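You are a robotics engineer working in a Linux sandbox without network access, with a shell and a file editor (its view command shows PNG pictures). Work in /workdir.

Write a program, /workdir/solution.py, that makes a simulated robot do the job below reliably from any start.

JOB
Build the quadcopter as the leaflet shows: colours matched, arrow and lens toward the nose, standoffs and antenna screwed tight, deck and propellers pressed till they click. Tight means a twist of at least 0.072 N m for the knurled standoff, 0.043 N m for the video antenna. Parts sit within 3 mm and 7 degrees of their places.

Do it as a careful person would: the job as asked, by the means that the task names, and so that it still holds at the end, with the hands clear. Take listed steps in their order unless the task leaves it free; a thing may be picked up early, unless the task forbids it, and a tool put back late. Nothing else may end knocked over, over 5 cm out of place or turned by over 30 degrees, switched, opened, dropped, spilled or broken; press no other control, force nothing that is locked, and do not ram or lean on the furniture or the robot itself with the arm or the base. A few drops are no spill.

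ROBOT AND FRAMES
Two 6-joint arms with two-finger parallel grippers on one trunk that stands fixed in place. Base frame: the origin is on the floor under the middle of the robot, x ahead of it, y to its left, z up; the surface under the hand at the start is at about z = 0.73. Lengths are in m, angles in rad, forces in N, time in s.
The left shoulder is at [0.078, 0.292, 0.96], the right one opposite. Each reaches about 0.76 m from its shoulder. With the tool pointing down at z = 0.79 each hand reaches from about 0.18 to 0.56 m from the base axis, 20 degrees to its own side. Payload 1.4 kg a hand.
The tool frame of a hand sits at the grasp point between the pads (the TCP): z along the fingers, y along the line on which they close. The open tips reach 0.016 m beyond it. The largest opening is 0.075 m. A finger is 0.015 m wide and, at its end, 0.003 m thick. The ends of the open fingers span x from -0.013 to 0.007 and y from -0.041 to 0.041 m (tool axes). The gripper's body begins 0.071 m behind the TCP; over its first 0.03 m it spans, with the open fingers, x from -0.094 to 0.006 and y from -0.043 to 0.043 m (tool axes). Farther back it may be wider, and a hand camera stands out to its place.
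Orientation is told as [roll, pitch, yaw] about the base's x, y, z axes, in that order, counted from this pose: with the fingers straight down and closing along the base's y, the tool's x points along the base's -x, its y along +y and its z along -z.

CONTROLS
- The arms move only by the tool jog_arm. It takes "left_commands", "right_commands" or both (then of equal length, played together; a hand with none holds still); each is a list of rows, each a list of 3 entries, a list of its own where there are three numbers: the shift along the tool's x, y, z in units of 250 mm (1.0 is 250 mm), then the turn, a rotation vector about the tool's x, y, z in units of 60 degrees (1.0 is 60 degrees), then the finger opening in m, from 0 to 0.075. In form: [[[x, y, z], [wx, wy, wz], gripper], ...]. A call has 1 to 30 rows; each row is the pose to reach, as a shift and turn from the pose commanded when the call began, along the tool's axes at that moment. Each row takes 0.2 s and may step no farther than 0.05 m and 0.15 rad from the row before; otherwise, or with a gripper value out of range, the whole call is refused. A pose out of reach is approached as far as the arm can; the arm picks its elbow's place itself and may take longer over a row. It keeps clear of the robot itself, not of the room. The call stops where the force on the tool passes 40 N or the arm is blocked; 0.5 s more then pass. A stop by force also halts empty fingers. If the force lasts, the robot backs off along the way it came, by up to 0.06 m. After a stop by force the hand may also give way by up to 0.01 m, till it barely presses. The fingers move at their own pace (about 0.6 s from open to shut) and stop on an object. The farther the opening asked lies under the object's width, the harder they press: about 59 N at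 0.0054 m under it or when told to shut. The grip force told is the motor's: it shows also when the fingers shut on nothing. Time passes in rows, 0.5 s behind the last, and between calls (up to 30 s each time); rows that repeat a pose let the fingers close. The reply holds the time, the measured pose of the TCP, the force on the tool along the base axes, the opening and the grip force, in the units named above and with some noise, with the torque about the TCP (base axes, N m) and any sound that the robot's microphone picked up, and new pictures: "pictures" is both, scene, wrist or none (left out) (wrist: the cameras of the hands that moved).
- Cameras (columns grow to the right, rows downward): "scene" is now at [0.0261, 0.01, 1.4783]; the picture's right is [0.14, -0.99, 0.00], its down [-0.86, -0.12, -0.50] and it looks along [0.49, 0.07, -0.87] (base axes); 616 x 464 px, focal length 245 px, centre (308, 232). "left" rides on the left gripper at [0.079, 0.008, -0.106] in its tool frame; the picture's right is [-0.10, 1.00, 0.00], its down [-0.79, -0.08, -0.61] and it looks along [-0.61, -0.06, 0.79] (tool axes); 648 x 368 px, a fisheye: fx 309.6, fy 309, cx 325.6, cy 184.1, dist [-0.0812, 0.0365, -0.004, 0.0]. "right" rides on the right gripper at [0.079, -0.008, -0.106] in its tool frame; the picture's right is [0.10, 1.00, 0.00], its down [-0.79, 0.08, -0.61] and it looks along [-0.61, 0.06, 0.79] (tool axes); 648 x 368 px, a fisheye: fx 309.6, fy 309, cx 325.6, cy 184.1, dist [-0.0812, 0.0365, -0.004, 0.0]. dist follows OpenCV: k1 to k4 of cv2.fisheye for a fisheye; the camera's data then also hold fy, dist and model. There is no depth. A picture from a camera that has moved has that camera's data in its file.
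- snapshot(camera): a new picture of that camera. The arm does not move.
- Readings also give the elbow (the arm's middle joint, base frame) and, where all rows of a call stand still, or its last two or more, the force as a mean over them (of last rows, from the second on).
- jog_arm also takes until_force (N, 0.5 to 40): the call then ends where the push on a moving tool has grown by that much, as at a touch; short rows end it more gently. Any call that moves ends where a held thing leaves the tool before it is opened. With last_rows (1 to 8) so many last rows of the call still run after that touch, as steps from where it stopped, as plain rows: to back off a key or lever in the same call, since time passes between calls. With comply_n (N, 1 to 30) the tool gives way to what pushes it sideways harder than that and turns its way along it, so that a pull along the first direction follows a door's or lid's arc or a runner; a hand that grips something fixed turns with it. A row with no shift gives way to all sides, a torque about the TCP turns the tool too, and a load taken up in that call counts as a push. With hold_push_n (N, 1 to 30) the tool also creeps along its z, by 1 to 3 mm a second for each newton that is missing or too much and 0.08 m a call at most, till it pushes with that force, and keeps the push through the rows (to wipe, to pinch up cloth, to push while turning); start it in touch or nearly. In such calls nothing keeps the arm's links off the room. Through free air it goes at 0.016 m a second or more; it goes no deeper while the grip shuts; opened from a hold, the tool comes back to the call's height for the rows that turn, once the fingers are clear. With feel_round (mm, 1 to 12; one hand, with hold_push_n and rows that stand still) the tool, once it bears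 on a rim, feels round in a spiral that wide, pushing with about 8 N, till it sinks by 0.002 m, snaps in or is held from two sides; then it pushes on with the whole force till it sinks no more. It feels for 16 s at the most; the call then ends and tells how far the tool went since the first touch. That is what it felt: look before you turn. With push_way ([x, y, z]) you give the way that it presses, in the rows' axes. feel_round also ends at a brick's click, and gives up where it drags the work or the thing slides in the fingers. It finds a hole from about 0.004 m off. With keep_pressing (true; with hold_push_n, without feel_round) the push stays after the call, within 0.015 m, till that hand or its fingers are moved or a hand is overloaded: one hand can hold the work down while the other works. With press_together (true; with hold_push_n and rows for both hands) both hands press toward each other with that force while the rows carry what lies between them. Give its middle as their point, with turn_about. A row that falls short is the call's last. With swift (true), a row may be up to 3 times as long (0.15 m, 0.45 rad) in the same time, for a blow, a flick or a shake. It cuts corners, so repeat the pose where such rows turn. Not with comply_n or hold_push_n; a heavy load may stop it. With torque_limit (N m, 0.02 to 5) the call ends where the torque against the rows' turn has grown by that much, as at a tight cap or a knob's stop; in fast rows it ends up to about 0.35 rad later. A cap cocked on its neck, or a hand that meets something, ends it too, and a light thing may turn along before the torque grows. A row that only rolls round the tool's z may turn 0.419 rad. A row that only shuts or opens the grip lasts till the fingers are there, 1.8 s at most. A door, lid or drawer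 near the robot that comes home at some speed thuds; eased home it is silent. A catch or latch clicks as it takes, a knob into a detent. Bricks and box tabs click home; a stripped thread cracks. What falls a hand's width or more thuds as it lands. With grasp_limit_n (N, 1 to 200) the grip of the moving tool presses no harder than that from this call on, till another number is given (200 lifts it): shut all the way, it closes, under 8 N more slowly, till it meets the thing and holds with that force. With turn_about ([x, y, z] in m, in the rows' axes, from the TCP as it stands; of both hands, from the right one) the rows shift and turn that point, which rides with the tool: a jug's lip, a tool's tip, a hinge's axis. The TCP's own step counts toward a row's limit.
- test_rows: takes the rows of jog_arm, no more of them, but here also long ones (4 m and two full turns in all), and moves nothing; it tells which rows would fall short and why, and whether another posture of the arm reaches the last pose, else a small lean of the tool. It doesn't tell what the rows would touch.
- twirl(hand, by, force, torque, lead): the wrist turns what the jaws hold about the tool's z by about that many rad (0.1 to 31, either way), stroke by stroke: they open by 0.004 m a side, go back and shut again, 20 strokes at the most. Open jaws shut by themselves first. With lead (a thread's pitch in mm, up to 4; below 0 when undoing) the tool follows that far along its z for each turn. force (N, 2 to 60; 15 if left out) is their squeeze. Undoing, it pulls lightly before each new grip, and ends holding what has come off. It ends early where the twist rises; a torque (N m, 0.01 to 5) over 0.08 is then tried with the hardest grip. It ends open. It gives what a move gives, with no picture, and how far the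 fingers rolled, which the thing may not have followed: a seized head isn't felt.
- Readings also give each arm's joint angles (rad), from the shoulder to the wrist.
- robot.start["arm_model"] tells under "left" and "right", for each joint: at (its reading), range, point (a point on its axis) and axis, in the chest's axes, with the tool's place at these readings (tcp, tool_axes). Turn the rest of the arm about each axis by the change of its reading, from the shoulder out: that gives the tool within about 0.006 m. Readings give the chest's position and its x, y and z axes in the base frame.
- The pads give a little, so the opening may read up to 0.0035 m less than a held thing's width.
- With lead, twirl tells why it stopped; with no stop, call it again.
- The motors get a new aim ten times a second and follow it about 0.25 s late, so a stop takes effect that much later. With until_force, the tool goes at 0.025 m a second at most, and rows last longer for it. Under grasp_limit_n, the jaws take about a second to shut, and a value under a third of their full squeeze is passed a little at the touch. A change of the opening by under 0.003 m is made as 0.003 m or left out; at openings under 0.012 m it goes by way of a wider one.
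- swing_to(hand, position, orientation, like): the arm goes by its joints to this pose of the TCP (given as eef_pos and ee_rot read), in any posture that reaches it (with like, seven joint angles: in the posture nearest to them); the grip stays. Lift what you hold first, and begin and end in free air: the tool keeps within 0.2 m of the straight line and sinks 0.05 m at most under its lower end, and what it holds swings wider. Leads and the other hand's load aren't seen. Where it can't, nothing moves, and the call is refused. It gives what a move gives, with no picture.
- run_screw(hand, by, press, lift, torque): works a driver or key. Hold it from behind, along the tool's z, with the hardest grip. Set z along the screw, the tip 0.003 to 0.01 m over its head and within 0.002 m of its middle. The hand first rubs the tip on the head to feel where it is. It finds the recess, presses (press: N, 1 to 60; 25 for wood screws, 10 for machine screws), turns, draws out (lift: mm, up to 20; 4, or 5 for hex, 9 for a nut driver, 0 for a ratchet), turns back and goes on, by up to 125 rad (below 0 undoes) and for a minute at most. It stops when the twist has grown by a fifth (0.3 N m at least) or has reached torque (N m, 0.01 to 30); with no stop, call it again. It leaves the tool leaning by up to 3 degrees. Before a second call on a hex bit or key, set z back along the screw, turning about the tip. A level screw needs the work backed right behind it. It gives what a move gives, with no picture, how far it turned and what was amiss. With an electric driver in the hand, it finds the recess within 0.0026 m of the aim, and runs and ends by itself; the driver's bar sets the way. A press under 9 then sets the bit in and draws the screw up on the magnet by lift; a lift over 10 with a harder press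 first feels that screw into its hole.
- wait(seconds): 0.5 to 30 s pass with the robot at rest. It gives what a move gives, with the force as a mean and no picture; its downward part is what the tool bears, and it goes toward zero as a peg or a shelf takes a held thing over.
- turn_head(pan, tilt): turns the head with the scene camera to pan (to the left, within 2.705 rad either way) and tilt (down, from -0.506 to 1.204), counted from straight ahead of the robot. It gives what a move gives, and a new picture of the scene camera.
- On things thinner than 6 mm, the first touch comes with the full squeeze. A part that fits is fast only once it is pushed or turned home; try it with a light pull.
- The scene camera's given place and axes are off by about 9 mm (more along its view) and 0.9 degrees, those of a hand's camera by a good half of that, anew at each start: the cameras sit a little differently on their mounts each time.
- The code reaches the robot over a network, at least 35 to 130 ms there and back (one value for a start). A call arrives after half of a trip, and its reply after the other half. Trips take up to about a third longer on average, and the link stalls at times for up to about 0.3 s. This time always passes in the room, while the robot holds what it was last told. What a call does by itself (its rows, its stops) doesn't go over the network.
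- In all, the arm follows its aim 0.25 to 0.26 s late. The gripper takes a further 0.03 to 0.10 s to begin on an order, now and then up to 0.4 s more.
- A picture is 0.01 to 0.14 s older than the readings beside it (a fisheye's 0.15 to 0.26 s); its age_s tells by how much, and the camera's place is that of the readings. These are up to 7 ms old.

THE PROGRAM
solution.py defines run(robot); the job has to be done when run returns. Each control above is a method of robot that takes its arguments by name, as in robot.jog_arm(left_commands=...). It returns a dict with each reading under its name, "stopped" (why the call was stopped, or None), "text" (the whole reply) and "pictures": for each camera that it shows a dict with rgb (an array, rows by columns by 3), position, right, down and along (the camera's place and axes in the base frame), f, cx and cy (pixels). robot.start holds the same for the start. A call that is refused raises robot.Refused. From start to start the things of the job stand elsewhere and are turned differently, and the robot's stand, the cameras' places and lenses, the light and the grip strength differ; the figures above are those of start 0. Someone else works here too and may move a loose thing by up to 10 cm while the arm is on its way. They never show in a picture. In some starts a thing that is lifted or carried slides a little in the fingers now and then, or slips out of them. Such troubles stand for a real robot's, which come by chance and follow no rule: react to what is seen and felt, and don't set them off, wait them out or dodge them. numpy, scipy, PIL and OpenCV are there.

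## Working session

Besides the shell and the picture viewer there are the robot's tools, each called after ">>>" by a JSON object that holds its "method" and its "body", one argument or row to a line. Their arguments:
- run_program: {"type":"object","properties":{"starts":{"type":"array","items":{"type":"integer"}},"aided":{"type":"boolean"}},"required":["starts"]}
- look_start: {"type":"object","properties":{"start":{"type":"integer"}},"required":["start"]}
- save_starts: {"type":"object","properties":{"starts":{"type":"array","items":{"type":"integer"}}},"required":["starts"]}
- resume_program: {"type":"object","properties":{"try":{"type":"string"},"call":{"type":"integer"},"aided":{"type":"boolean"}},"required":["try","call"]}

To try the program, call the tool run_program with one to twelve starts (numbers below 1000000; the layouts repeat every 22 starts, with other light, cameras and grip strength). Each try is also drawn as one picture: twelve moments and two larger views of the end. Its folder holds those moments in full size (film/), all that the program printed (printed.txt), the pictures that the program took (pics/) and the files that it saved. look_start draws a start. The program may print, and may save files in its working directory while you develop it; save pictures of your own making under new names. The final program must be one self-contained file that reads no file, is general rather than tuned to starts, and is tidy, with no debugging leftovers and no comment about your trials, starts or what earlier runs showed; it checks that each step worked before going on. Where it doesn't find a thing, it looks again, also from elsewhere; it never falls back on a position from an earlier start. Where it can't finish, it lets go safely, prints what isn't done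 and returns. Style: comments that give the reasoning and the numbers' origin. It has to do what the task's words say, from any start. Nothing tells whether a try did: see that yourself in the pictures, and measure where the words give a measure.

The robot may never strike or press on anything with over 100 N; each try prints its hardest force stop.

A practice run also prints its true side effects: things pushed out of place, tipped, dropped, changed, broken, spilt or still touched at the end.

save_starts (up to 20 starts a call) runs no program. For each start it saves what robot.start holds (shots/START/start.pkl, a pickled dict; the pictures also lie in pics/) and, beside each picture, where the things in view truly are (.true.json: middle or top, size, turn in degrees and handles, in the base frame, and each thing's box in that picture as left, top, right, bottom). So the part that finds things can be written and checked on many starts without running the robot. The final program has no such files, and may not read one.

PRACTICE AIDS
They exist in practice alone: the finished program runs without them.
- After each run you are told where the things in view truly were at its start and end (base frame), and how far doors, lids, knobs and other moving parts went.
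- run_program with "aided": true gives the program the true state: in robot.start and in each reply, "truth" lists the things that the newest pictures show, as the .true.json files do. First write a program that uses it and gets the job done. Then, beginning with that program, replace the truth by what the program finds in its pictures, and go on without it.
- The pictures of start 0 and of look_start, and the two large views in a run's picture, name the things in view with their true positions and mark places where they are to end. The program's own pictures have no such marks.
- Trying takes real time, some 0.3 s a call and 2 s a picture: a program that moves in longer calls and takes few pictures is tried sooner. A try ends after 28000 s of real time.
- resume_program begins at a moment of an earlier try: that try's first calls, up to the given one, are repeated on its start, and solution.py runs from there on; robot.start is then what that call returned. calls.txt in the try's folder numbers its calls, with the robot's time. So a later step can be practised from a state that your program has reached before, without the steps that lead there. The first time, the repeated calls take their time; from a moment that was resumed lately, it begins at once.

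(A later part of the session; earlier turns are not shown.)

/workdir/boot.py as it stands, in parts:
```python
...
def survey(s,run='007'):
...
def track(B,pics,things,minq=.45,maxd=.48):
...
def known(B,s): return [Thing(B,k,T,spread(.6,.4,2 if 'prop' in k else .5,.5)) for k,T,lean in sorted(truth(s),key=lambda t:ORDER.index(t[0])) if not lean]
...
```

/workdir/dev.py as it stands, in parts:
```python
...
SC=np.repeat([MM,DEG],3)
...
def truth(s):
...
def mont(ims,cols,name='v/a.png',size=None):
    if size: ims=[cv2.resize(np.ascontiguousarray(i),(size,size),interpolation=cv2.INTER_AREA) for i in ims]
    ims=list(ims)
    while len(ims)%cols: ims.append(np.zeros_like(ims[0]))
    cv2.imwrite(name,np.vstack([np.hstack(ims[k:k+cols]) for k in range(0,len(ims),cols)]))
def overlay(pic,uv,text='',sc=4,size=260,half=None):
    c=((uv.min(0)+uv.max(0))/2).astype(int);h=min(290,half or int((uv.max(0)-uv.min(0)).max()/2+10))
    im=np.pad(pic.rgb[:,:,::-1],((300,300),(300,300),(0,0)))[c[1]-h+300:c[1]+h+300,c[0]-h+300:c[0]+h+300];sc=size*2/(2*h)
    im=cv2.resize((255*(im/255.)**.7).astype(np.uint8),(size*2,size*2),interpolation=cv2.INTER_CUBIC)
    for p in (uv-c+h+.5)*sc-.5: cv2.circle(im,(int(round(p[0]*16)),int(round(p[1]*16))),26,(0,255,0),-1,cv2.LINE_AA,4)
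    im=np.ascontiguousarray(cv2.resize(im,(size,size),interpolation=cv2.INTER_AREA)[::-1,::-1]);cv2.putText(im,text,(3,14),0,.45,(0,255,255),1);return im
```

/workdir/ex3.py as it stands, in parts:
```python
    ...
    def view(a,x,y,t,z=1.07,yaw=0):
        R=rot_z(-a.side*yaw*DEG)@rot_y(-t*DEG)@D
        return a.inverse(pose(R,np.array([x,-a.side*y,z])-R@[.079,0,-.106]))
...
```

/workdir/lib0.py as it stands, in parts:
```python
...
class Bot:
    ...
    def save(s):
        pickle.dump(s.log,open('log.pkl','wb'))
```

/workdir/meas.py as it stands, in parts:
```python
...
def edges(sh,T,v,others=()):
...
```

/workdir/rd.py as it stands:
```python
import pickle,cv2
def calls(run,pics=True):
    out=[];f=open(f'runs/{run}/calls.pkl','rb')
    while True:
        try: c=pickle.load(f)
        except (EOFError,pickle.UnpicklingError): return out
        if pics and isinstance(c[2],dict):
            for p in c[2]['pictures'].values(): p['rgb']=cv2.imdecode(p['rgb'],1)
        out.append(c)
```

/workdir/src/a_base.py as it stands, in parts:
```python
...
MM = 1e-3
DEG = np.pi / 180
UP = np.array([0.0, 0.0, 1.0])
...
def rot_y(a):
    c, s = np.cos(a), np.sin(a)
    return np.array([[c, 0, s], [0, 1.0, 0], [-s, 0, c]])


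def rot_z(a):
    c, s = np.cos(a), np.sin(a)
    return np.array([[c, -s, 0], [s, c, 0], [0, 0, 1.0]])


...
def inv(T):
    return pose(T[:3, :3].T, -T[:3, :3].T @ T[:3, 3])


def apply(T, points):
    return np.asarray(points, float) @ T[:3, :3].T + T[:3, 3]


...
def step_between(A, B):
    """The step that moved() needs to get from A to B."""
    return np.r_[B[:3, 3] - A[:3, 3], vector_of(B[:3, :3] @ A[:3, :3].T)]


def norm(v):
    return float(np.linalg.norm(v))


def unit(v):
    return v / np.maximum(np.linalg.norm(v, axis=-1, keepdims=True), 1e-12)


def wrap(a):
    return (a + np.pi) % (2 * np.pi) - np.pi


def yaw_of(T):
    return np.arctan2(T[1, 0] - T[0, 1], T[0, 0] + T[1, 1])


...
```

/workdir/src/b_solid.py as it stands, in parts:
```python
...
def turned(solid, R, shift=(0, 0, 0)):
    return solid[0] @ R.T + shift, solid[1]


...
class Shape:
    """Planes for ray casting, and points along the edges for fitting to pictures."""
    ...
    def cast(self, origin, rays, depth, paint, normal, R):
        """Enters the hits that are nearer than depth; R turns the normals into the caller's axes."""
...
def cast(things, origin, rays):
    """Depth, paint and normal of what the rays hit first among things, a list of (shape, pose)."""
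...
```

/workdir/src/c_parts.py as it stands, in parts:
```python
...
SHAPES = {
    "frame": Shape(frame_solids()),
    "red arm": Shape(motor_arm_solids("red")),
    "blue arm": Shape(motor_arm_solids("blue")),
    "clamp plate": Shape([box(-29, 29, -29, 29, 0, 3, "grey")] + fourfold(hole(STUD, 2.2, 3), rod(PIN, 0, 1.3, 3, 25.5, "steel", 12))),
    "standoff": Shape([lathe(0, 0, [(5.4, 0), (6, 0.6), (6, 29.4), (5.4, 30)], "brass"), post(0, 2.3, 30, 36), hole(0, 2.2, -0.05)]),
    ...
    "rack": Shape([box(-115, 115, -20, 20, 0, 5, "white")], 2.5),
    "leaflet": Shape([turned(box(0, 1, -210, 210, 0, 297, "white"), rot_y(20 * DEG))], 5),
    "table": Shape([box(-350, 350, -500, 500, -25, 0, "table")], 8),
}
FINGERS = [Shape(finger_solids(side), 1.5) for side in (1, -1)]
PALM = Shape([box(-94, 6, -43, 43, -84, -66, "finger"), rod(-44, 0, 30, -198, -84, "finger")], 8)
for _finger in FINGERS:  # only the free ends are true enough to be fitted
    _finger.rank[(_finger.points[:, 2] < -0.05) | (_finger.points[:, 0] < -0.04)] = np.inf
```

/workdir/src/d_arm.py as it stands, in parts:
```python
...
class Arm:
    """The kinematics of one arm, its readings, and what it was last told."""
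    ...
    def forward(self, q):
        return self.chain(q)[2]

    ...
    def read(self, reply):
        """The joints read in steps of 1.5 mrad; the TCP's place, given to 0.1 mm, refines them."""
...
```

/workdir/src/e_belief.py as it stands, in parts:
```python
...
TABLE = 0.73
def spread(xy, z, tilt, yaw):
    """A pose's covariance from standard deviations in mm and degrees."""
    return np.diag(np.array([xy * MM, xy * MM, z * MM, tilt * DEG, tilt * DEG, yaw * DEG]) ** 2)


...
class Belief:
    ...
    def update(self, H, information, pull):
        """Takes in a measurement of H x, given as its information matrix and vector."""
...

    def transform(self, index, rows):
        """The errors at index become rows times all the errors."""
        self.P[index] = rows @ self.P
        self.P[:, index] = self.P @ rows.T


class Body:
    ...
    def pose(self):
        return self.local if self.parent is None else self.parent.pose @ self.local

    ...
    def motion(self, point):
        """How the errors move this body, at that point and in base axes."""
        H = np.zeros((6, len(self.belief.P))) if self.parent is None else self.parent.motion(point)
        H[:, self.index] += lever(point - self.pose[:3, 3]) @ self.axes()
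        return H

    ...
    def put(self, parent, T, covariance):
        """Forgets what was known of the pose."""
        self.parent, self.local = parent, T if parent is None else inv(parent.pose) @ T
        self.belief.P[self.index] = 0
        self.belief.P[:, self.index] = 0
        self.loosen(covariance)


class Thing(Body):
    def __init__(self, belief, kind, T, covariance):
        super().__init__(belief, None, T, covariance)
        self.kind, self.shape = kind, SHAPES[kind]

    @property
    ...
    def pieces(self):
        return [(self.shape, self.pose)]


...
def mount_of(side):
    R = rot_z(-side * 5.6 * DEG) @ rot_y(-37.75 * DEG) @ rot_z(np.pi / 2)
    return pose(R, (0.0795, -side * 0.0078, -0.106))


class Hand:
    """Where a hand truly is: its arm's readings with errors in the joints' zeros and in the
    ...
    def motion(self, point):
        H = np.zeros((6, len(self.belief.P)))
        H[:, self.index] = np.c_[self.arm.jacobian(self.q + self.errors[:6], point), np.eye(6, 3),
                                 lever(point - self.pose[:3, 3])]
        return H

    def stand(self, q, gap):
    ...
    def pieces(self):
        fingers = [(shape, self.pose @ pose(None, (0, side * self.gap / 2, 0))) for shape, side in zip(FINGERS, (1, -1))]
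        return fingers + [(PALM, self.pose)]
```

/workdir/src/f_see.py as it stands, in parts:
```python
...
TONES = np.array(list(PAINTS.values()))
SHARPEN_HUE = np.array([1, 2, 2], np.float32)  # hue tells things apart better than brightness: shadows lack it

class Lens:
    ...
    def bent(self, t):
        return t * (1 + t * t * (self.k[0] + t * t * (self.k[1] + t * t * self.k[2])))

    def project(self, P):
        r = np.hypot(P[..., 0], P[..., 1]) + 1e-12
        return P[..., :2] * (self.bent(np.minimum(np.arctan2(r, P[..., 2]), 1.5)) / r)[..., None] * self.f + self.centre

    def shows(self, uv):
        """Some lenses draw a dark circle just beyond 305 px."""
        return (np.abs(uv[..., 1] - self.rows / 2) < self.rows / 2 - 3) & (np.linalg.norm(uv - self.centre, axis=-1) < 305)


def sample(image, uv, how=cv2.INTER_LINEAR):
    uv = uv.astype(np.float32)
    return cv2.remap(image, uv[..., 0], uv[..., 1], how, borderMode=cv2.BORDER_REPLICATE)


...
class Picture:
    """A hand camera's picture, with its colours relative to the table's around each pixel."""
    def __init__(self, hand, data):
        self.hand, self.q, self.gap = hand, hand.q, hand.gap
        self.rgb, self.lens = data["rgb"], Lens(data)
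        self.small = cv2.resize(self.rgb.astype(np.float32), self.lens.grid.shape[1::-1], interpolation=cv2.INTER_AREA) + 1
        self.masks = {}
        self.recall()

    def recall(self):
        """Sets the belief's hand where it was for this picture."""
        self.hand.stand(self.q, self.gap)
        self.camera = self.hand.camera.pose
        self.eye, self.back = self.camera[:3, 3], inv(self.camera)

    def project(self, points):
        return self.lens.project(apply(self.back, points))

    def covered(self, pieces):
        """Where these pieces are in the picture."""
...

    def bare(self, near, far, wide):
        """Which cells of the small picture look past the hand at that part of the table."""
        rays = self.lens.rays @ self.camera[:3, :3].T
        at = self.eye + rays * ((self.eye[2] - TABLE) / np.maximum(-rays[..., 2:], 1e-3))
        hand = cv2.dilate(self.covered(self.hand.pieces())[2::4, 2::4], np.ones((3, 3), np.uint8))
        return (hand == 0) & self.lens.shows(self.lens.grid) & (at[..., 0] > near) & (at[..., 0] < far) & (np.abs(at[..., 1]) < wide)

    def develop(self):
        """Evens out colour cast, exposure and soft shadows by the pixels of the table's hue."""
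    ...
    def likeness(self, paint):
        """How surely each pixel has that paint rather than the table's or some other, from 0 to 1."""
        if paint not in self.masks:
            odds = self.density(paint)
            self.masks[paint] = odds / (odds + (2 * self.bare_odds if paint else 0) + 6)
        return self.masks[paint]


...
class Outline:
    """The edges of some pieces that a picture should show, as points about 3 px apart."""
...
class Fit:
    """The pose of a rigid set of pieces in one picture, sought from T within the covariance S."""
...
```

```bash
cd /workdir && cat > t3.py <<'E'
exec(open('boot.py').read())
f=lambda v:' '.join('%4.0f'%(x*1e3) for x in v)
st={}
for s in(11,5,1):
  L=pickle.load(open(f'runs/008_start{s}/log.pkl','rb'));C=calls(f'008_start{s}')
  B=Belief();H={n:Hand(B,Arm(n,C[0][2])) for n in('left','right')};things=known(B,s)
  for n,h in H.items():
    l=[x for x in L if x[2]==n];pics=[]
    for x in l[:10]:
        h.stand(x[5],.075);pics.append(Picture(h,C[x[1]][2]['pictures'][n]))
    px=[]
    for p in pics: p.recall();px.append(p.small[p.bare(.33,.62,.42)])
    px=np.vstack(px);h.white=np.median(px/px.mean(1,keepdims=True),0).astype(np.float32)
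    for p in pics: p.recall();p.develop()
    track(B,pics[:2],things);P0=B.P.copy();e0=h.errors.copy();c0=h.camera.local.copy();l0=[t.local.copy() for t in things]
    for x,p in zip(l,pics):
        B.P=P0.copy();h.errors=e0.copy();h.camera.local=c0.copy()
        for t,u in zip(things,l0): t.local=u.copy()
        p.recall();T0=p.camera.copy();i=h.index.stop;B.P[i-6:i,i-6:i]+=spread(3,3,1.5,1.5)
        R=track(B,[p],things);p.recall()
        if (s,n) in((11,'right'),(5,'left'),(5,'right'),(1,'left')): print(s,n[0],x[0],'q4 %.3f'%x[5][3],'q-aim',f(x[5]-x[4]),'| cam',(step_between(T0,p.camera)/SC).round(1),sum(r[2].support>.45 for r in R),x[7])
    a=h.arm
    for k,name in enumerate(('same','degauss','slow')):
        for g in(0,1):
            e=np.array([step_between(a.forward(x[4]),a.forward(x[5]))/SC for x in l if x[0]==name][6*g:6*g+6]);st.setdefault(name,[]).append((e-e.mean(0))*np.sqrt(6/5));st.setdefault(name+' mean',[]).append(e.mean(0)[None])
    print([(x[0],f(x[5]-x[4])) for x in l[-3:]])
for k,v in st.items(): print(k,np.sqrt((np.vstack(v)**2).mean(0)))
E
./py t3.py
```

```text
[('swing', '  -1   11  -12    8    2   10'), ('after', '  -3   -6   -1   -3   -5   -5'), ('after', '   3   12    6   -2    6    6')]
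11 r cal q4 1.260 q-aim    6    8  -14   12    8   12 | cam [ 1.9  1.8 -1.4 -0.3  0.2 -0. ] 4 [-0.06 -0.02 -0.02]
11 r cal q4 1.295 q-aim    3  -10   18  -18   -9   -0 | cam [ 0.6  0.  -0.8  0.1  0.1  0. ] 6 [ 0.04 -0.07 -0.04]
11 r p3 q4 1.374 q-aim    3   -6   -2  -98   -4    4 | cam [0. 0. 0. 0. 0. 0.] 0 [ 0.08 -0.28  0.  ]
11 r p3 q4 1.372 q-aim    3   -2   -5 -100   -3    4 | cam [-0.4 -2.5 -0.1 -0.3  0.4  0.3] 1 [ 0.08 -0.36 -0.01]
11 r q4 q4 1.215 q-aim    2   33  -30   20    5   -7 | cam [-2.2 -0.6 -3.9  1.9 -4.  -0.4] 2 [-0.04  0.06  0.01]
11 r q4 q4 1.299 q-aim   -1   12    2   -6   -2   -1 | cam [-2.4 -1.5 -1.2 -0.2 -0.1 -0. ] 2 [-0.01  0.02  0.01]
11 r q4 q4 1.384 q-aim    2   10    5   -1    5    2 | cam [-1.2  0.2  1.1 -0.3  0.3 -0.1] 3 [ 0.01 -0.04 -0.01]
11 r q4 q4 1.450 q-aim   -1   -8   -7   -5   -4   -1 | cam [-0.4  0.1  2.8 -0.3  0.1 -0.2] 2 [0.02 0.03 0.03]
11 r q4 q4 1.460 q-aim    4   14   -5  -65    3    7 | cam [-0.6  1.   1.5 -0.2 -0.3 -0.2] 2 [ 0.07 -0.22  0.  ]
11 r q4 q4 1.377 q-aim    3   12    5    2   -2    5 | cam [-2.   0.3  0.5 -0.2  0.2 -0. ] 3 [-0.01  0.    0.  ]
[('swing', '  -5   10   -8   15   -3   -6'), ('after', '  -3   -6   -9   -6   -6   -5'), ('after', '   4   13    7    1    5    1')]
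5 l cal q4 1.253 q-aim    2   11   -8   -5   -5   -4 | cam [ 0.1 -0.4 -1.6 -0.  -0.   0.1] 7 [-0.02  0.    0.01]
5 l cal q4 1.314 q-aim    2  -10    3    2    4    5 | cam [-0.1  1.8 -1.1 -0.2  0.  -0.2] 6 [ 0.   -0.03  0.05]
5 l p3 q4 1.505 q-aim    2   19  -51   33   -3    6 | cam [-0.8  0.8  6.  -1.  -2.6  0. ] 3 [-0.03  0.    0.01]
5 l p3 q4 1.500 q-aim    1   20  -43   28   -4    7 | cam [ 1.8  0.6  1.1  0.   0.8 -0.2] 4 [-0.03  0.01  0.01]
5 l q4 q4 1.187 q-aim    1   -4   18   -8    3   -1 | cam [-0.5  1.4 -0.4  0.9  2.  -0.3] 3 [-0.02 -0.03  0.  ]
5 l q4 q4 1.293 q-aim   -2  -11   11  -12   -2    3 | cam [ 0.3  2.5  0.4 -0.1  0.3  0. ] 5 [ 0.01 -0.02 -0.02]
5 l q4 q4 1.369 q-aim    2  -11   11  -16    3   -1 | cam [ 0.   1.8 -0.5 -0.1  0.2 -0.1] 6 [-0.01 -0.01 -0.01]
5 l q4 q4 1.447 q-aim   -3  -10   10   -8   -6    3 | cam [ 1.   1.2 -0.3  0.   0.2  0.3] 5 [ 0.    0.   -0.01]
5 l q4 q4 1.515 q-aim    1   10    7  -10    0   -3 | cam [-0.1  0.6 -1.7 -0.2  0.1 -0. ] 6 [ 0.02 -0.02  0.03]
5 l q4 q4 1.370 q-aim   -4  -11    9   -5    5    5 | cam [-0.1  1.6 -0.4 -0.   0.2  0.1] 6 [ 0.02 -0.02  0.01]
[('swing', '  -2    9  -12   -1   -1    3'), ('after', '  -6   -4  -12   -1   -8   -9'), ('after', '   3   15   -2    7    5    7')]
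5 r cal q4 1.251 q-aim    3    7   -6    3   -6   -1 | cam [ 1.1  1.1 -0.2 -0.2  0.  -0.1] 3 [0.01 0.   0.  ]
5 r cal q4 1.307 q-aim   -1   -3   -0   -5   -6    2 | cam [ 1.  -0.3 -0.2  0.1  0.1  0.1] 6 [ 0.02 -0.02  0.02]
5 r p3 q4 1.442 q-aim    2  -29   32  -30   -5    4 | cam [-1.1 -1.8 -7.  -0.6  2.7  0.2] 6 [ 0.06 -0.11 -0.01]
5 r p3 q4 1.441 q-aim    2  -19   12  -31   -6    4 | cam [ 0.3 -1.4 -2.6  0.1  0.6  0.2] 6 [ 0.07 -0.11 -0.02]
5 r q4 q4 1.216 q-aim    0   14  -24   21    1   -5 | cam [ 2.1 -1.9 -1.8  0.1  0.3  0.3] 5 [-0.01  0.04  0.04]
5 r q4 q4 1.307 q-aim   -5   10   -6    2  -10   -5 | cam [ 0.5 -1.7 -2.6 -0.1  0.4  0. ] 6 [-0.01 -0.01 -0.02]
5 r q4 q4 1.384 q-aim   -3  -12    5   -1   -2   -5 | cam [ 1.6 -2.9 -1.3  0.2  0.4 -0. ] 5 [ 0.02 -0.04  0.01]
5 r q4 q4 1.451 q-aim    0   -4   -3   -4    5   -3 | cam [ 1.4 -1.5 -0.5  0.3  0.3  0.2] 5 [-0.04  0.02  0.05]
5 r q4 q4 1.496 q-aim   -4   13    5  -29   -7    2 | cam [ 2.6 -2.4 -1.9  0.4 -0.  -0.1] 6 [ 0.04 -0.09 -0.01]
5 r q4 q4 1.386 q-aim   -4    9   -8   11   -4   -3 | cam [ 1.  -3.  -1.7  0.2  0.4  0. ] 5 [-0.02  0.01  0.01]
[('swing', '  -4    9   -2    5   -2   -6'), ('after', '  -4   -3   -7   -9   -7   -5'), ('after', '   7   14    2    7    9    7')]
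1 l cal q4 1.267 q-aim    6    7  -20   19   -6    6 | cam [ 1.9 -0.8 -0.7  0.3  0.2 -0. ] 6 [-0.01  0.01  0.  ]
1 l cal q4 1.293 q-aim    6   -6   19  -19   -8    5 | cam [ 1.6  1.   0.5 -0.2  0.3 -0.1] 6 [ 0.   -0.02  0.02]
1 l p3 q4 1.433 q-aim   -1  -14   44  -39   -4   -1 | cam [ 2.3  1.3  0.4 -0.4  1.1 -0.3] 3 [-0.05 -0.05  0.02]
1 l p3 q4 1.433 q-aim   -1  -13   42  -39   -4   -1 | cam [ 1.8  1.5  0.1 -0.3  0.9 -0.2] 3 [-0.05 -0.06  0.04]
1 l q4 q4 1.199 q-aim    1    5   -2    4    6   -7 | cam [ 2.4  1.9  0.5 -0.3  0.6 -0.3] 3 [0.02 0.   0.01]
1 l q4 q4 1.300 q-aim    4  -16   11   -5    5   -3 | cam [ 1.   2.   0.2 -0.3  0.5 -0.2] 4 [0.03 0.   0.  ]
1 l q4 q4 1.377 q-aim    2  -12    9   -8   -2    3 | cam [ 1.7  1.5  1.1 -0.4  0.7 -0.2] 4 [0.   0.03 0.  ]
1 l q4 q4 1.444 q-aim    0   -8   11  -11    8   -0 | cam [ 2.4  2.8  1.1 -0.3  0.6  0.2] 5 [ 0.03  0.   -0.03]
1 l q4 q4 1.487 q-aim    3   12    4  -38    5    2 | cam [-0.2  1.6 -0.7 -0.5 -0.1 -0.1] 4 [-0.05 -0.1   0.02]
1 l q4 q4 1.382 q-aim    1    9   -7    7   -0    0 | cam [ 1.9  3.   0.4 -0.4  0.7  0.2] 5 [-0.01  0.04  0.01]
[('swing', '  -3    9   -4    5    2    4'), ('after', ' -10   -7   -7   -7   -5  -11'), ('after', '   0   15    6   -1    6   -3')]
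[('swing', '  -1    8  -10    4    3   -4'), ('after', '  -7  -10   -2   -8   -6   -7'), ('after', '   3   19    0    2    6    5')]
same [0.64 0.76 0.79 0.11 0.18 0.13]
same mean [0.37 1.49 3.09 0.28 0.39 0.21]
degauss [0.69 0.49 0.93 0.1  0.16 0.1 ]
degauss mean [0.88 1.49 1.08 0.19 0.17 0.18]
slow [0.6  0.56 0.78 0.12 0.14 0.14]
slow mean [0.74 1.52 2.8  0.37 0.29 0.25]
```

```bash
cd /workdir && cat > t3.py <<'E'
exec(open('dev.py').read())
for s in(11,5,1):
  C=calls(f'008_start{s}',False);X=[];y=[]
  for a,b in zip(C,C[1:]): X.append([1,b[2]['clock']-a[2]['clock'],len(b[2]['pictures'])]);y.append(b[3]-a[3])
  print(np.linalg.lstsq(np.array(X),np.array(y),rcond=None)[0],C[-1][3]-C[0][3],C[0][3]%1000,C[-1][4]-C[0][4])
print([(len(b[1].get('left_commands',[])),round(b[2]['clock']-a[2]['clock'],1)) for a,b in zip(C,C[1:])])
print(C[-3][2]['text'][-400:])
E
./py t3.py
```

```text
[0.22 0.87 1.39] 120.23390030860901 521.5761528015137 1.705802363
[0.41 0.73 1.37] 119.42539834976196 521.5688581466675 1.7347741280000002
[0.28 0.83 1.4 ] 119.20335292816162 521.4396305084229 1.7225074550000001
[(4, 1.5), (5, 1.7), (4, 1.8), (6, 1.8), (4, 1.5), (4, 1.4), (4, 1.5), (4, 1.4), (4, 1.4), (5, 1.6), (5, 1.7), (3, 1.1), (3, 1.2), (3, 1.2), (3, 1.1), (3, 1.2), (3, 1.3), (11, 2.8), (11, 2.8), (11, 2.8), (11, 2.8), (11, 2.7), (11, 2.9), (6, 1.8), (6, 1.8), (6, 1.8), (6, 1.8), (6, 1.7), (6, 1.8), (4, 1.4), (3, 1.2), (3, 1.1), (3, 1.2), (3, 1.3), (3, 1.1), (3, 1.2), (11, 2.9), (11, 2.8), (11, 2.8), (11, 2.8), (11, 2.8), (11, 2.8), (6, 2.0), (6, 1.7), (6, 1.8), (6, 1.8), (6, 1.8), (6, 1.7), (0, 1.1), (0, 1.1), (3, 1.1), (3, 1.2)]
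8999]
right_ee_rot: [-0.003, 0.002, 0.002]
right_ft_force: [0.3, -0.6, -0.7]
right_wrist_torque: [-0.01, 0.0, 0.03]
right_finger_gap: 0.0751
right_finger_force: 0.0
right_joint angles: [0.307, 0.272, 0.0, 1.84, 1.035, 1.574, 0.304]
right_elbow: [0.1471, -0.273, 1.214]
chest position: [0.0001, 0.0, 0.9599]
chest axes: [[1.0, 0.0, 0.0], [0.0, 1.0, 0.0], [0.0, 0.0, 1.0]]
head pan, tilt: [0.01, 1.103]
```

```bash
cd /workdir
cat > t2.py <<'E'
exec(open('boot.py').read())
ims=[]
for s in map(int,sys.argv[1:]):
    B,H,pics=survey(s);pics=[p for k,p in enumerate(pics) if k//2!=2];things=known(B,s);R=track(B,pics,things)
    X,Y=np.meshgrid(np.arange(1.05,.1,-.003),np.arange(.75,-.75,-.003),indexing='ij');P=np.dstack([X,Y,X*0+TABLE]);acc=0;W=1e-9;L=0
    for p in pics:
        p.recall();uv=p.project(P);w=p.lens.shows(uv)*(1-sample(cv2.dilate(p.covered(p.hand.pieces()),np.ones((5,5),np.uint8)),uv,cv2.INTER_NEAREST))/np.linalg.norm(P-p.eye,axis=2)**6
        acc=acc+w[...,None]*sample((p.rgb/p.hand.white/np.median(p.rgb)*130).astype(np.float32),uv);L=L+w*sample(p.likeness(0),uv);W=W+w
    ims+=[np.clip(acc/W[...,None],0,255).astype(np.uint8)[...,::-1],np.dstack([(L/W*255).astype(np.uint8)]*3)]
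mont([np.hstack(ims[k:k+2]) for k in range(0,len(ims),2)],1)
E
./py t2.py 0 2 5 11
```

```text
(no output)
```

View /workdir/v/a.png

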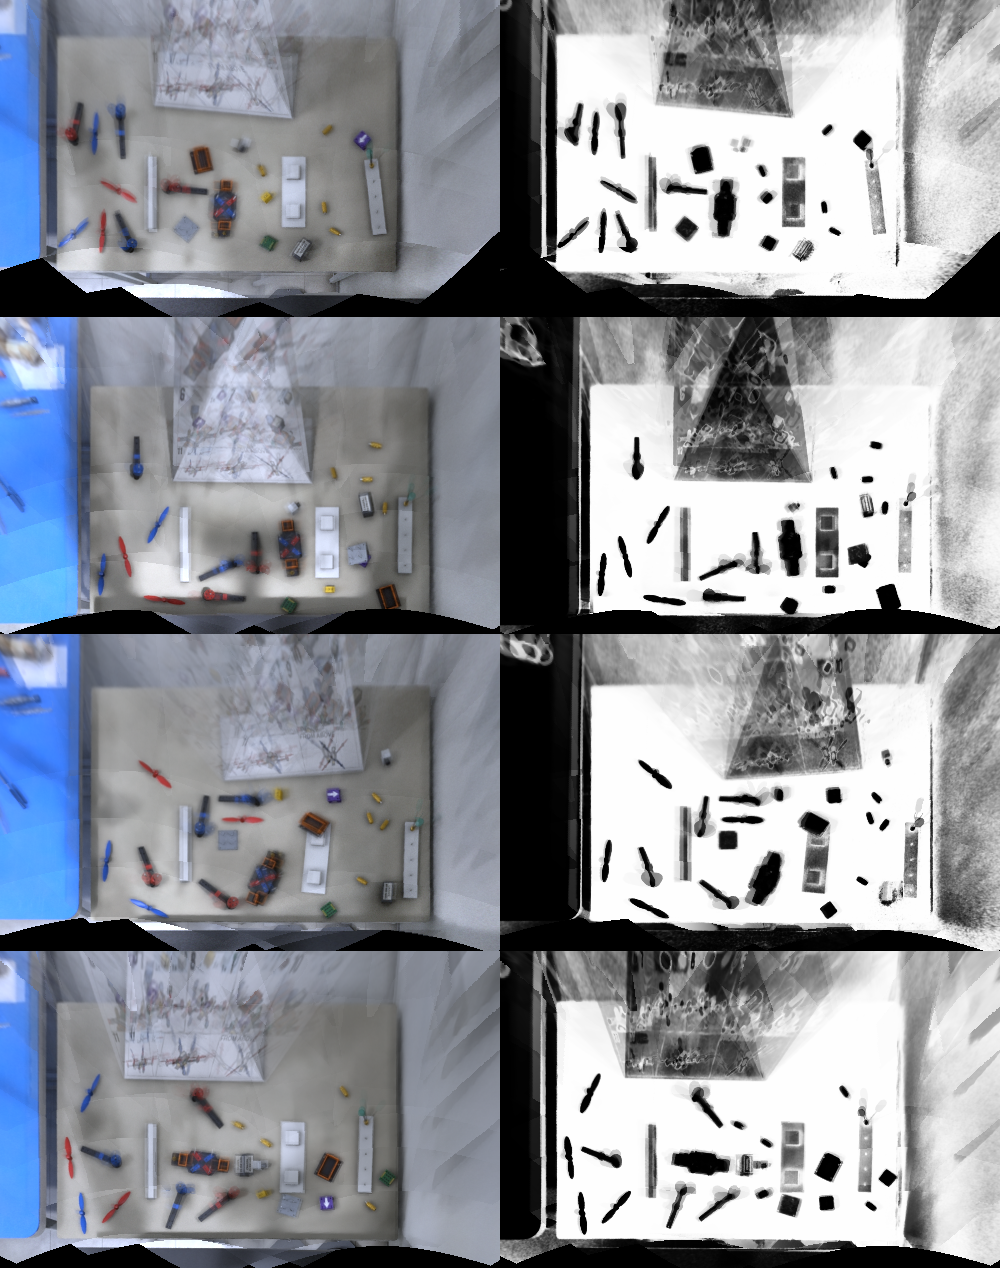

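```bash
cd /workdir && cat > src/g_find.py <<'E'


# ---------------------------------------------------------------------------
# Finding things: the pictures are laid over each other on a chart of the table,
# each shape's view from above is tried all over it, and the best places are
# checked by fitting the shape's edges.
# ---------------------------------------------------------------------------

CELL = 0.003
LEVELS = np.array([0, 8, 16, 24, 36, 60]) * MM


def heights(shape, T, x, y):
    """The height and paint of a shape's top at these places; -1 and 0 beside it."""
    eye = apply(T, shape.middle) + 5 * UP
    rays = unit(np.stack([x - eye[0], y - eye[1], np.full(x.shape, -5.0)], axis=-1)).reshape(-1, 3)
    depth, paint, _ = cast([(shape, T)], eye, rays)
    return np.where(depth < 9, eye[2] + depth * rays[:, 2], -1).reshape(x.shape), paint.reshape(x.shape)


def resting(shape, R):
    """The pose so turned with its middle over the origin and its lowest point at z = 0."""
    middle = R @ shape.middle
    return pose(R, (-middle[0], -middle[1], -(shape.corners @ R[2]).min()))


def pattern(shape, T):
    """For each paint seen from above, and for the table around: points on it, their levels, and its weight."""
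    fine = max(0.0015, shape.radius / 50)
    x, y = np.meshgrid(*[np.arange(-shape.radius - 0.012, shape.radius + 0.012, fine)] * 2, indexing="ij")
    z, paint = heights(shape, T, x, y)
    beside = cv2.distanceTransform((z < 0).astype(np.uint8), cv2.DIST_L2, 3) * fine
    groups = []
    for k in np.unique(paint):
        mask = (paint == k) & (z < 0.09) if k else (beside > 0.004) & (beside < 0.006 + fine)
        inner = cv2.erode(mask.astype(np.uint8), np.ones((2, 2), np.uint8)) > 0
        if not k or inner.sum() * fine ** 2 > 20e-6:
            i = np.flatnonzero(inner if k else mask)
            weight = len(i) ** 0.25
            i = i[np.argsort(np.arange(len(i)) * 0.618034 % 1)[:36]]
            groups.append((k, np.c_[x.flat[i], y.flat[i]], np.abs(z.flat[i][:, None] - LEVELS).argmin(axis=1), weight))
    return groups


class Chart:
    def __init__(self, pictures, low=(0.08, -0.72), high=(1.04, 0.72)):
        self.x, self.y = np.meshgrid(*[np.arange(a, b, CELL, dtype=np.float32) for a, b in zip(low, high)], indexing="ij")
        self.views, self.sights, self.layers = [], {}, {}
        for picture in pictures:
            picture.recall()
            self.views.append((picture, picture.back.astype(np.float32), picture.free()))

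    def layer(self, paint, level):
        """How surely each cell has that paint at that level. Near views count most."""
        if level not in self.sights:
            points = np.dstack([self.x, self.y, np.full_like(self.x, TABLE + LEVELS[level])])
            self.sights[level] = []
            for picture, back, free in self.views:
                P = cv2.transform(points, back[:3])
                uv = picture.lens.project(P).astype(np.float32)
                weight = picture.lens.shows(uv) * sample(free, uv, cv2.INTER_NEAREST) * (0.16 / (P * P).sum(axis=2)) ** 3
                self.sights[level].append((picture, uv, weight))
        if (paint, level) not in self.layers:
            total = sum(weight * sample(picture.likeness(paint), uv) for picture, uv, weight in self.sights[level])
            self.layers[paint, level] = (total + 0.005) / (sum(weight for _, _, weight in self.sights[level]) + 0.025)
        return self.layers[paint, level]

    def taken(self, things):
        mask = np.zeros(self.x.shape, np.uint8)
        for thing in things:
            for hull in thing.shape.hulls:
                cells = (apply(thing.pose, hull)[:, 1::-1] - (self.y[0, 0], self.x[0, 0])) / CELL
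                cv2.fillConvexPoly(mask, cv2.convexHull(np.rint(cells).astype(np.int32)), 1)
        return cv2.dilate(mask, np.ones((3, 3), np.uint8)) > 0

    def places(self, kind, R, known, count):
        """The best few (score, pose) for that kind, lying so turned, where no known thing is."""
        shape = SHAPES[kind]
        rest = resting(shape, R)
        groups, taken = pattern(shape, rest), self.taken(known)
        pad = int(shape.radius / CELL) + 6
        stacks, possible = [], np.pad(np.ones(taken.shape, bool), pad)
        for paint, points, levels, _ in groups:
            used, levels[:] = np.unique(levels, return_inverse=True)
            stack = [np.pad(np.where(taken, 0.2 if paint else 0.7, self.layer(paint, level)), pad) for level in used]
            stacks.append(np.array(stack, np.float32))
            reach = 2 * int(np.linalg.norm(points, axis=1).min() / CELL) + 5
            possible &= cv2.dilate(stacks[-1].max(axis=0), np.ones((reach, reach), np.uint8)) > 0.4
        cells = np.flatnonzero(possible)
        period = 2 * np.pi / (SYMMETRY.get(kind, 1) if R[2, 2] > 0.9 else 1)
        yaws = np.arange(0, period, min(0.005 / shape.radius, 0.2))
        scores = np.zeros((len(yaws), len(cells)), np.float32)
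        for (_, points, levels, weight), stack in zip(groups, stacks):
            for score, yaw in zip(scores, yaws):
                offsets = np.rint(points @ rot_z(yaw)[:2, :2].T / CELL).astype(int) @ (stack.shape[2], 1) + levels * stack[0].size
                score += weight * np.log(sum(stack.take(cells + offset) for offset in offsets) / len(offsets) + 0.05)
        scores = np.exp(scores / sum(group[3] for group in groups)) - 0.05
        at = np.c_[np.unravel_index(cells, possible.shape)] * CELL + (self.x[0, 0], self.y[0, 0]) - pad * CELL
        best, found = scores.max(axis=0), []
        while len(found) < count and len(cells) and best.max() > 0.3:
            i = best.argmax()
            found.append((best[i], pose(rot_z(yaws[scores[:, i].argmax()]), (*at[i], TABLE)) @ rest))
            best[np.linalg.norm(at - at[i], axis=1) < 0.008 + shape.radius / 4] = 0
        return found

    def table(self):
        """The middle of the table's top: where a rectangle of its size has its colour inside its rim but not outside."""
        bare = self.layer(0, 0)
        size, band = np.rint((SHAPES["table"].high - SHAPES["table"].low)[:2] / CELL).astype(int), 6
        rim = np.zeros(size + 2 * band, np.float32)
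        rim[band:-band] = rim[:, band:-band] = -1
        rim[band:-band, band:-band] = 1
        rim[2 * band:-2 * band, 2 * band:-2 * band] = 0
        i = np.unravel_index(cv2.filter2D(bare - 0.5, -1, rim, borderType=cv2.BORDER_CONSTANT).argmax(), bare.shape)
        return np.array([self.x[i], self.y[i], TABLE])


class World:
    """What is known of the hands and the things."""

    def __init__(self, arms):
        self.belief = Belief()
        self.hands = [Hand(self.belief, arm) for arm in arms]
        self.things = [Thing(self.belief, kind) for kind, count in KINDS.items() for _ in range(count)]

    def all(self, kind):
        return [thing for thing in self.things if thing.kind == kind]

    def known(self, *but):
        return [thing for thing in self.things if thing.found and thing not in but]

    def fit(self, body, picture, pieces, others, slack):
        """Fits the pieces, which move with the body, and takes the result in if it is good."""
        T = body.pose
        H = body.motion(T[:3, 3]) - picture.hand.camera.motion(T[:3, 3])
        fit = Fit(picture, pieces, others, T, H @ self.belief.P @ H.T + slack)
        if fit.quality > GOOD:
            # Shapes and lenses aren't exact, however many edge points there are.
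            sight = fit.edges.points.mean(axis=0) - picture.eye
            floor = spread(0.1, 0.1, 0.25, 0.25)
            floor[:3, :3] += np.outer(sight, sight) * 0.004 ** 2
            less = np.linalg.inv(np.eye(6) + fit.information @ floor)
            self.belief.update(H, less @ fit.information, less @ fit.pull)
        return fit

    def observe_fingers(self, picture):
        picture.recall()
        hand = picture.hand
        others = [piece for thing in self.known() if norm(thing.middle - hand.pose[:3, 3]) < 0.12 for piece in thing.pieces()]
        return self.fit(hand, picture, hand.pieces()[:2], hand.pieces()[2:] + others, spread(0.5, 0.5, 0.1, 0.1))

    def observe(self, thing, picture, along=()):
        """along: things that are fast to this one and are fitted with it."""
        picture.recall()
        near = [other for other in self.known(thing, *along)
                if norm(other.middle - thing.middle) < other.shape.radius + thing.shape.radius + 0.06]
        others = [piece for body in near + [picture.hand] for piece in body.pieces()] + picture.beside
        pieces = [piece for body in (thing, *along) for piece in body.pieces()]
        return self.fit(thing, picture, pieces, others, spread(0.5, 0.5, 0.3, 0.3))

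    def views(self, thing, pictures):
        """The pictures that show most of the thing from near enough, the best first."""
        points = apply(thing.pose, thing.shape.points[thing.shape.rank < 40 / len(thing.shape.rank)])
        worth = []
        for picture in pictures:
            picture.recall()
            uv = picture.project(points[None])
            share = (picture.lens.shows(uv) * sample(picture.free(), uv, cv2.INTER_NEAREST)).mean()
            distance = norm(picture.eye - thing.middle)
            worth.append(share / distance ** 2 if share > 0.45 and distance < 0.55 + thing.shape.radius else 0)
        return [pictures[i] for i in np.argsort(worth)[::-1] if worth[i]]

    def appraise(self, thing, T, covariance, pictures):
        """Tries the thing at T, and tells how well the best of these pictures bear that out."""
        thing.put(None, T, covariance)
        views = self.views(thing, pictures)[:3]
        qualities = sorted(self.observe(thing, picture).quality for picture in views)[-2:]
        return np.mean(qualities) if qualities else 0.0

    def choose(self, thing, poses, covariance, pictures, sure=1.0):
        """Puts the thing at the one of these poses that the pictures show best, if any is good."""
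        before, best, quality = self.belief.save(), None, GOOD
        for T in poses:
            self.belief.restore(before)
            appraised = self.appraise(thing, T, covariance, pictures)
            if appraised > quality:
                best, quality = self.belief.save(), appraised
            if quality > sure:
                break
        self.belief.restore(best or before)
        return quality if best else 0.0

    def search(self, thing, chart, turns=None, count=4):
        """Looks all over the chart for the thing, lying in one of the given ways."""
        pictures, known = [view[0] for view in chart.views], [other for other in self.known(thing) if other.kind not in FIXED]
        places = sorted((place for R in turns or LYING.get(thing.kind, [np.eye(3)])
                         for place in chart.places(thing.kind, R, known, count)), key=lambda place: -place[0])
        poses = [T for score, T in places[:count] if score > places[0][0] - 0.2]
        calibrated = len(pictures) > 1
        covariance = spread(3, 3, 3, 4) if calibrated else spread(20, 0.5, 0.7, 6)
        thing.quality = self.choose(thing, poses, covariance, pictures, 0.7)
        thing.found = thing.quality > 0
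        if thing.found and thing.kind in LOOKALIKES:
            self.tell_apart(thing, covariance, pictures)
        return thing.found

    def tell_apart(self, thing, covariance, pictures):
        """Which of the ways round that look nearly alike it lies."""
        centre = pose(None, thing.shape.middle)
        poses = [thing.pose @ centre @ pose(R) @ inv(centre) for R in [np.eye(3)] + LOOKALIKES[thing.kind]]
        return self.choose(thing, poses, covariance, pictures)

    def calibrate(self, pictures):
        """Sets the hands' errors by things that are easy to tell and lie flat, found in single pictures."""
        for picture in pictures:
            self.observe_fingers(picture)
            chart, seen = None, 0
            for thing in sorted(self.things, key=lambda thing: not thing.found):
                if thing.found:
                    seen += bool(self.views(thing, [picture])) and self.observe(thing, picture).quality > GOOD
                elif thing.kind in LANDMARKS and seen < 3:
                    chart = chart or Chart([picture], picture.eye[:2] - (0.15, 0.33), picture.eye[:2] + (0.4, 0.33))
                    seen += self.search(thing, chart, count=1)
E
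python3 - <<'E'
s=open('src/e_belief.py').read()
s=s.replace('''    def transform(self, index, rows):''','''    def save(self):
        return self.P.copy(), [dict(vars(body)) for body in self.bodies]

    def restore(self, saved):
        self.P = saved[0].copy()
        for body, state in zip(self.bodies, saved[1]):
            vars(body).update(state)

    def transform(self, index, rows):''')
s=s.replace('''    def __init__(self, belief, kind, T, covariance):
        super().__init__(belief, None, T, covariance)
        self.kind, self.shape = kind, SHAPES[kind]
''','''    def __init__(self, belief, kind):
        super().__init__(belief, None, np.eye(4), np.zeros((6, 6)))
        self.kind, self.shape = kind, SHAPES[kind]
        self.found = self.built = False
        self.quality = 0.0
''')
open('src/e_belief.py','w').write(s)
s=open('src/f_see.py').read()
s=s.replace('''        self.masks = {}
        self.recall()
''','''        self.masks, self.beside = {}, []
        self.recall()
''')
s=s.replace('''    def bare(self, near, far, wide):''','''    def free(self):
        """Where the hands hide nothing."""
        if "free" not in self.masks:
            self.masks["free"] = 1 - cv2.dilate(self.covered(self.hand.pieces() + self.beside), np.ones((7, 7), np.uint8))
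        return self.masks["free"]

    def bare(self, near, far, wide):''')
s=s.replace('''SHARPEN_HUE =''','''GOOD = 0.5  # a fit's quality; true fits come to 0.6 to 0.9, false ones mostly under 0.4
SHARPEN_HUE =''')
s=s.replace('''        r = np.hypot(P[..., 0], P[..., 1]) + 1e-12
        return P[..., :2] * (self.bent(np.minimum(np.arctan2(r, P[..., 2]), 1.5)) / r)[..., None] * self.f + self.centre''','''        r = np.hypot(P[..., 0], P[..., 1]) + 1e-12
        scale = self.bent(np.minimum(np.arctan2(r, P[..., 2]), 1.5)) / r
        return np.stack([P[..., k] * scale * float(self.f[k]) + float(self.centre[k]) for k in (0, 1)], axis=-1)''')
s=s.replace('''        return (np.abs(uv[..., 1] - self.rows / 2) < self.rows / 2 - 3) & (np.linalg.norm(uv - self.centre, axis=-1) < 305)''','''        u, v = uv[..., 0] - float(self.centre[0]), uv[..., 1] - float(self.centre[1])
        return (np.abs(uv[..., 1] - self.rows / 2) < self.rows / 2 - 3) & (u * u + v * v < 305 ** 2)''')
open('src/f_see.py','w').write(s)
s=open('src/c_parts.py').read()
s=s.replace('''    "leaflet": Shape([turned(box(0, 1, -210, 210, 0, 297, "white"), rot_y(20 * DEG))], 5),
    "table": Shape([box(-350, 350, -500, 500, -25, 0, "table")], 8),
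}''','''    "leaflet": Shape([turned(box(0, 1, -210, 210, 0, 297, "white"), rot_y(20 * DEG))], 5),
    "table": Shape([box(-352, 352, -510, 510, -25, 0, "table")], 8),
}
# The things and their numbers, those that are easiest to tell first.
KINDS = {"frame": 1, "red arm": 2, "blue arm": 2, "red propeller": 2, "blue propeller": 2, "deck": 1,
         "flight controller": 1, "power board": 1, "receiver": 1, "battery": 1, "antenna": 1, "standoff": 4,
         "clamp plate": 1, "stand": 1, "bar": 1, "rack": 1, "nose camera": 1}
FIXED = ("stand", "bar", "rack", "leaflet")
LANDMARKS = ("frame", "red propeller", "blue propeller", "power board", "receiver", "battery")
SYMMETRY = {"clamp plate": 4, "power board": 4, "receiver": 2, "battery": 2, "deck": 2, "red propeller": 2,
            "blue propeller": 2, "standoff": 12, "antenna": 12, "stand": 2, "bar": 2, "rack": 2}
# A motor arm lies on its foot and its root, or with its root on something.
LYING = {"red arm": [rot_y(-8 * DEG)], "blue arm": [rot_y(-8 * DEG)], "standoff": [rot_y(np.pi / 2)]}
LOOKALIKES = {"frame": [rot_z(np.pi)], "flight controller": [rot_z(k * np.pi / 2) for k in (1, 2, 3)],
              "standoff": [rot_y(np.pi)]}''')
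open('src/c_parts.py','w').write(s)
E
cat > boot.py <<'E'
exec(open('dev.py').read())
def load(s,run='007'):
    C=calls(f'{run}_start{s}');W=World([Arm(n,C[0][2]) for n in('left','right')]);pics=[]
    for k in(2,1,8,7,6,5,4):
        for h in W.hands:
            h.arm.read(C[k][2]);h.stand(h.arm.q,h.arm.gap);pics.append(Picture(h,C[k][2]['pictures'][h.name]))
    for h in W.hands:
        px=[]
        for p in pics:
            if p.hand is h: p.recall();px.append(p.small[p.bare(.33,.62,.42)])
        px=np.vstack(px);h.white=np.median(px/px.mean(1,keepdims=True),0).astype(np.float32)
    for p in pics: p.recall();p.develop()
    return W,pics
def survey(s):
    t0=time.time();W,pics=load(s);t1=time.time();W.calibrate(pics);t2=time.time();ch=Chart(pics);n=len(W.known())
    for t in W.things: t.found=False
    for t in W.things: W.search(t,ch)
    W.tab=ch.table();W.times=(n,round(t1-t0),round(t2-t1),round(time.time()-t2));return W,pics,ch
def rays_at(lens,uv):
    flat=(uv-lens.centre)/lens.f;a=np.linspace(0,1.5,200);off=np.interp(np.linalg.norm(flat,axis=-1),lens.bent(a),a)[...,None]
    return np.concatenate([unit(flat)*np.sin(off),np.cos(off)],axis=-1)
def pixels(p,pieces,others):
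    m=p.covered(pieces);v,u=np.nonzero(cv2.dilate(m,np.ones((5,5),np.uint8)));r=rays_at(p.lens,np.c_[u,v].astype(float))@p.camera[:3,:3].T
    d,pa,n=cast(pieces,p.eye,r);d2=cast(others,p.eye,r)[0];pa=np.where(d<d2,pa,0)
    lab=np.zeros(m.shape,np.uint8);lab[v,u]=pa;k=np.ones((3,3),np.uint8)
    ok=(cv2.erode(lab,k)==cv2.dilate(lab,k))[v,u]&(pa>0)&p.lens.shows(np.c_[u,v])
    return np.c_[pa,n[:,2],p.level[v,u],p.hue[v,u]][ok]
def compare(W,s):
    T=truth(s);out=[]
    for t in W.things:
        c=[x for x in T if x[0]==t.kind]
        if not t.found: out.append(t.kind+' MISSING');continue
        txt='%s %.2f'%(t.kind[:3]+t.kind.split()[-1][:1],t.quality)
        if c:
            x=min(c,key=lambda x:norm(apply(x[1],t.shape.middle)-t.middle));d=norm(apply(x[1],t.shape.middle)-t.middle)/MM;n=SYMMETRY.get(t.kind,1)
            a=wrap((yaw_of(t.pose)-yaw_of(x[1]))*n)/n/DEG
            if d>12 or abs(a)>6: txt+=' OFF %.0f/%.0f'%(d,a)
        out.append(txt)
    return ', '.join(out)
def show(W,t,p,size=220,**kw):
    p.recall();e=Outline(p,t.pieces(),p.hand.pieces()+[x for o in W.known(t) for x in o.pieces()]);return overlay(p,e.uv if len(e) else p.project(t.middle[None]),size=size,**kw)
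E
cat > t2.py <<'E'
exec(open('boot.py').read())
for s in map(int,sys.argv[1:]):
    W,pics,ch=survey(s);print(s,W.times,W.tab[:2],compare(W,s),flush=True)
    pickle.dump(([(t.kind,t.found,t.pose) for t in W.things],[(h.errors,h.camera.local) for h in W.hands],W.belief.P,W.tab),open(f'v/w{s}.pkl','wb'))
E
time (./py t2.py 0 & ./py t2.py 5; wait)
```

```text
5 (7, 2, 9, 28) [ 0.53 -0.04] fraf 0.66, reda 0.68, reda 0.64 OFF 13/-2, blua 0.70 OFF 16/-2, blua 0.68 OFF 15/-2, redp 0.92 OFF 14/-1, redp 0.93 OFF 22/-2, blup 0.79, blup 0.82 OFF 16/-2, decd 0.58, flic 0.74 OFF 16/-1, powb 0.61 OFF 14/-1, recr 0.56 OFF 367/61, battery MISSING, anta 0.67, stas 0.69, stas 0.65, stas 0.64, standoff MISSING, clap 0.70 OFF 12/-2, stas 0.85, barb 0.78, racr 0.89, nosc 0.73 OFF 22/-0
0 (6, 3, 10, 30) [0.51 0.07] fraf 0.68, reda 0.69, reda 0.66 OFF 13/-2, blua 0.75, blua 0.73 OFF 13/-1, redp 0.81 OFF 14/-1, redp 0.88, blup 0.89, blup 0.82 OFF 17/-2, decd 0.64, flic 0.75, powb 0.61, recr 0.86, batb 0.85, anta 0.72, stas 0.78, stas 0.71, stas 0.76, stas 0.65, clap 0.66, stas 0.87, bar MISSING, racr 0.94, nose camera MISSING
real	0m44.210s
user	0m49.628s
sys	0m23.195s
```

```bash
cd /workdir && cat > t3.py <<'E'
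exec(open('boot.py').read())
s=0;W,pics=load(s);T=truth(s)
for p in pics:
    W.calibrate([p]);h=p.hand
    o=[]
    for t in W.known():
        x=min([x for x in T if x[0]==t.kind],key=lambda x:norm(apply(x[1],t.shape.middle)-t.middle));o.append((t.middle-apply(x[1],t.shape.middle))[:2]/MM)
    print(h.name[0],(h.errors[:6]/DEG).round(1),(h.errors[6:9]/MM).round(1),(step_between(mount_of(h.arm.side),h.camera.local)/SC).round(1),np.array(o[:4]).round(0).tolist())
for h in W.hands: print(np.sqrt(W.belief.P.diagonal()[h.index])[:6]/DEG,np.sqrt(W.belief.P.diagonal()[h.camera.index])/SC)
E
time ./py t3.py
```

```text
l [ 0.5 -0.5 -0.1 -0.9  1.4  0.5] [-0.5 -0.2 -0.6] [-2.6  1.5  2.6 -0.3 -0.8  0.4] [[5.0, 7.0], [0.0, 12.0], [1.0, 17.0]]
r [-0.4  0.6 -0.   1.5 -1.7  0.6] [0.8 0.2 1.6] [-7.7  1.2  2.3 -0.1 -0.4 -0.3] [[-1.0, 3.0], [4.0, 7.0], [6.0, 7.0], [-2.0, 3.0]]
l [ 1.2 -0.5  0.  -1.4  1.2 -0.3] [-1.8  0.  -0.9] [-2.4  1.8  2.7 -0.2 -0.9  0.5] [[2.0, 1.0], [7.0, 3.0], [6.0, 4.0], [9.0, 3.0]]
r [-0.7  0.5  0.1  1.6 -1.6  0.7] [1.3 0.2 1. ] [-7.7  0.9  2.4 -0.2 -0.4 -0.5] [[1.0, 0.0], [7.0, 2.0], [7.0, 4.0], [9.0, 0.0]]
l [ 0.3 -0.3 -0.2 -1.3  0.6 -2.2] [-1.9 -0.2 -0.2] [-2.4  2.   2.7 -0.1 -0.9  0.5] [[3.0, -1.0], [11.0, -2.0], [12.0, 2.0], [10.0, -8.0]]
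r [-1.3  0.1  0.1  2.6 -2.   0.8] [1.7 1.3 1.4] [-7.4  0.8  2.6 -0.2 -0.6 -0.5] [[0.0, -4.0], [10.0, -6.0], [12.0, -1.0], [10.0, -13.0]]
l [ 0.5 -0.6  0.  -1.4  0.5 -2.4] [-2.3 -0.8 -0.7] [-2.4  1.8  2.7 -0.2 -0.9  0.5] [[0.0, -3.0], [10.0, -5.0], [12.0, -1.0], [9.0, -13.0]]
r [-1.2  0.   0.3  2.4 -2.   0.8] [1.6 1.6 1. ] [-7.3  0.8  2.5 -0.2 -0.6 -0.5] [[0.0, -3.0], [10.0, -5.0], [12.0, -1.0], [9.0, -12.0]]
l [ 0.6 -0.7  0.2 -1.3  0.3 -2.1] [-2.2 -0.6 -0.6] [-2.4  1.8  2.8 -0.2 -1.   0.5] [[-0.0, -3.0], [8.0, -5.0], [11.0, -2.0], [7.0, -12.0]]
r [-1.3  0.1  0.1  2.6 -2.   0.5] [1.7 1.4 0.9] [-7.3  0.8  2.5 -0.2 -0.6 -0.5] [[-0.0, -3.0], [8.0, -5.0], [11.0, -2.0], [7.0, -12.0]]
l [ 0.7 -0.7  0.  -1.2  0.4 -1.9] [-2.3 -0.6 -0.9] [-2.3  1.8  2.7 -0.2 -1.   0.5] [[-0.0, -4.0], [8.0, -5.0], [10.0, -2.0], [7.0, -12.0]]
r [-1.3  0.1  0.1  2.6 -2.   0.5] [1.7 1.3 1. ] [-7.3  0.8  2.5 -0.2 -0.6 -0.5] [[-0.0, -4.0], [8.0, -5.0], [10.0, -2.0], [7.0, -12.0]]
l [ 0.8 -0.5 -0.  -1.3  0.2 -1.8] [-2.4 -0.4 -0.4] [-2.3  1.8  2.7 -0.2 -1.   0.5] [[0.0, -4.0], [9.0, -6.0], [11.0, -3.0], [7.0, -13.0]]
r [-1.4  0.1  0.1  2.6 -2.   0.4] [1.8 1.1 1. ] [-7.3  0.8  2.5 -0.2 -0.6 -0.5] [[0.0, -4.0], [9.0, -6.0], [11.0, -3.0], [7.0, -13.0]]
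[0.37 0.39 0.64 0.6  0.24 0.3 ] [0.23 0.33 0.23 0.11 0.1  0.13]
[0.42 0.44 0.69 0.66 0.28 0.39] [0.22 0.36 0.22 0.11 0.1  0.13]
real	0m9.459s
user	0m7.436s
sys	0m1.491s
```

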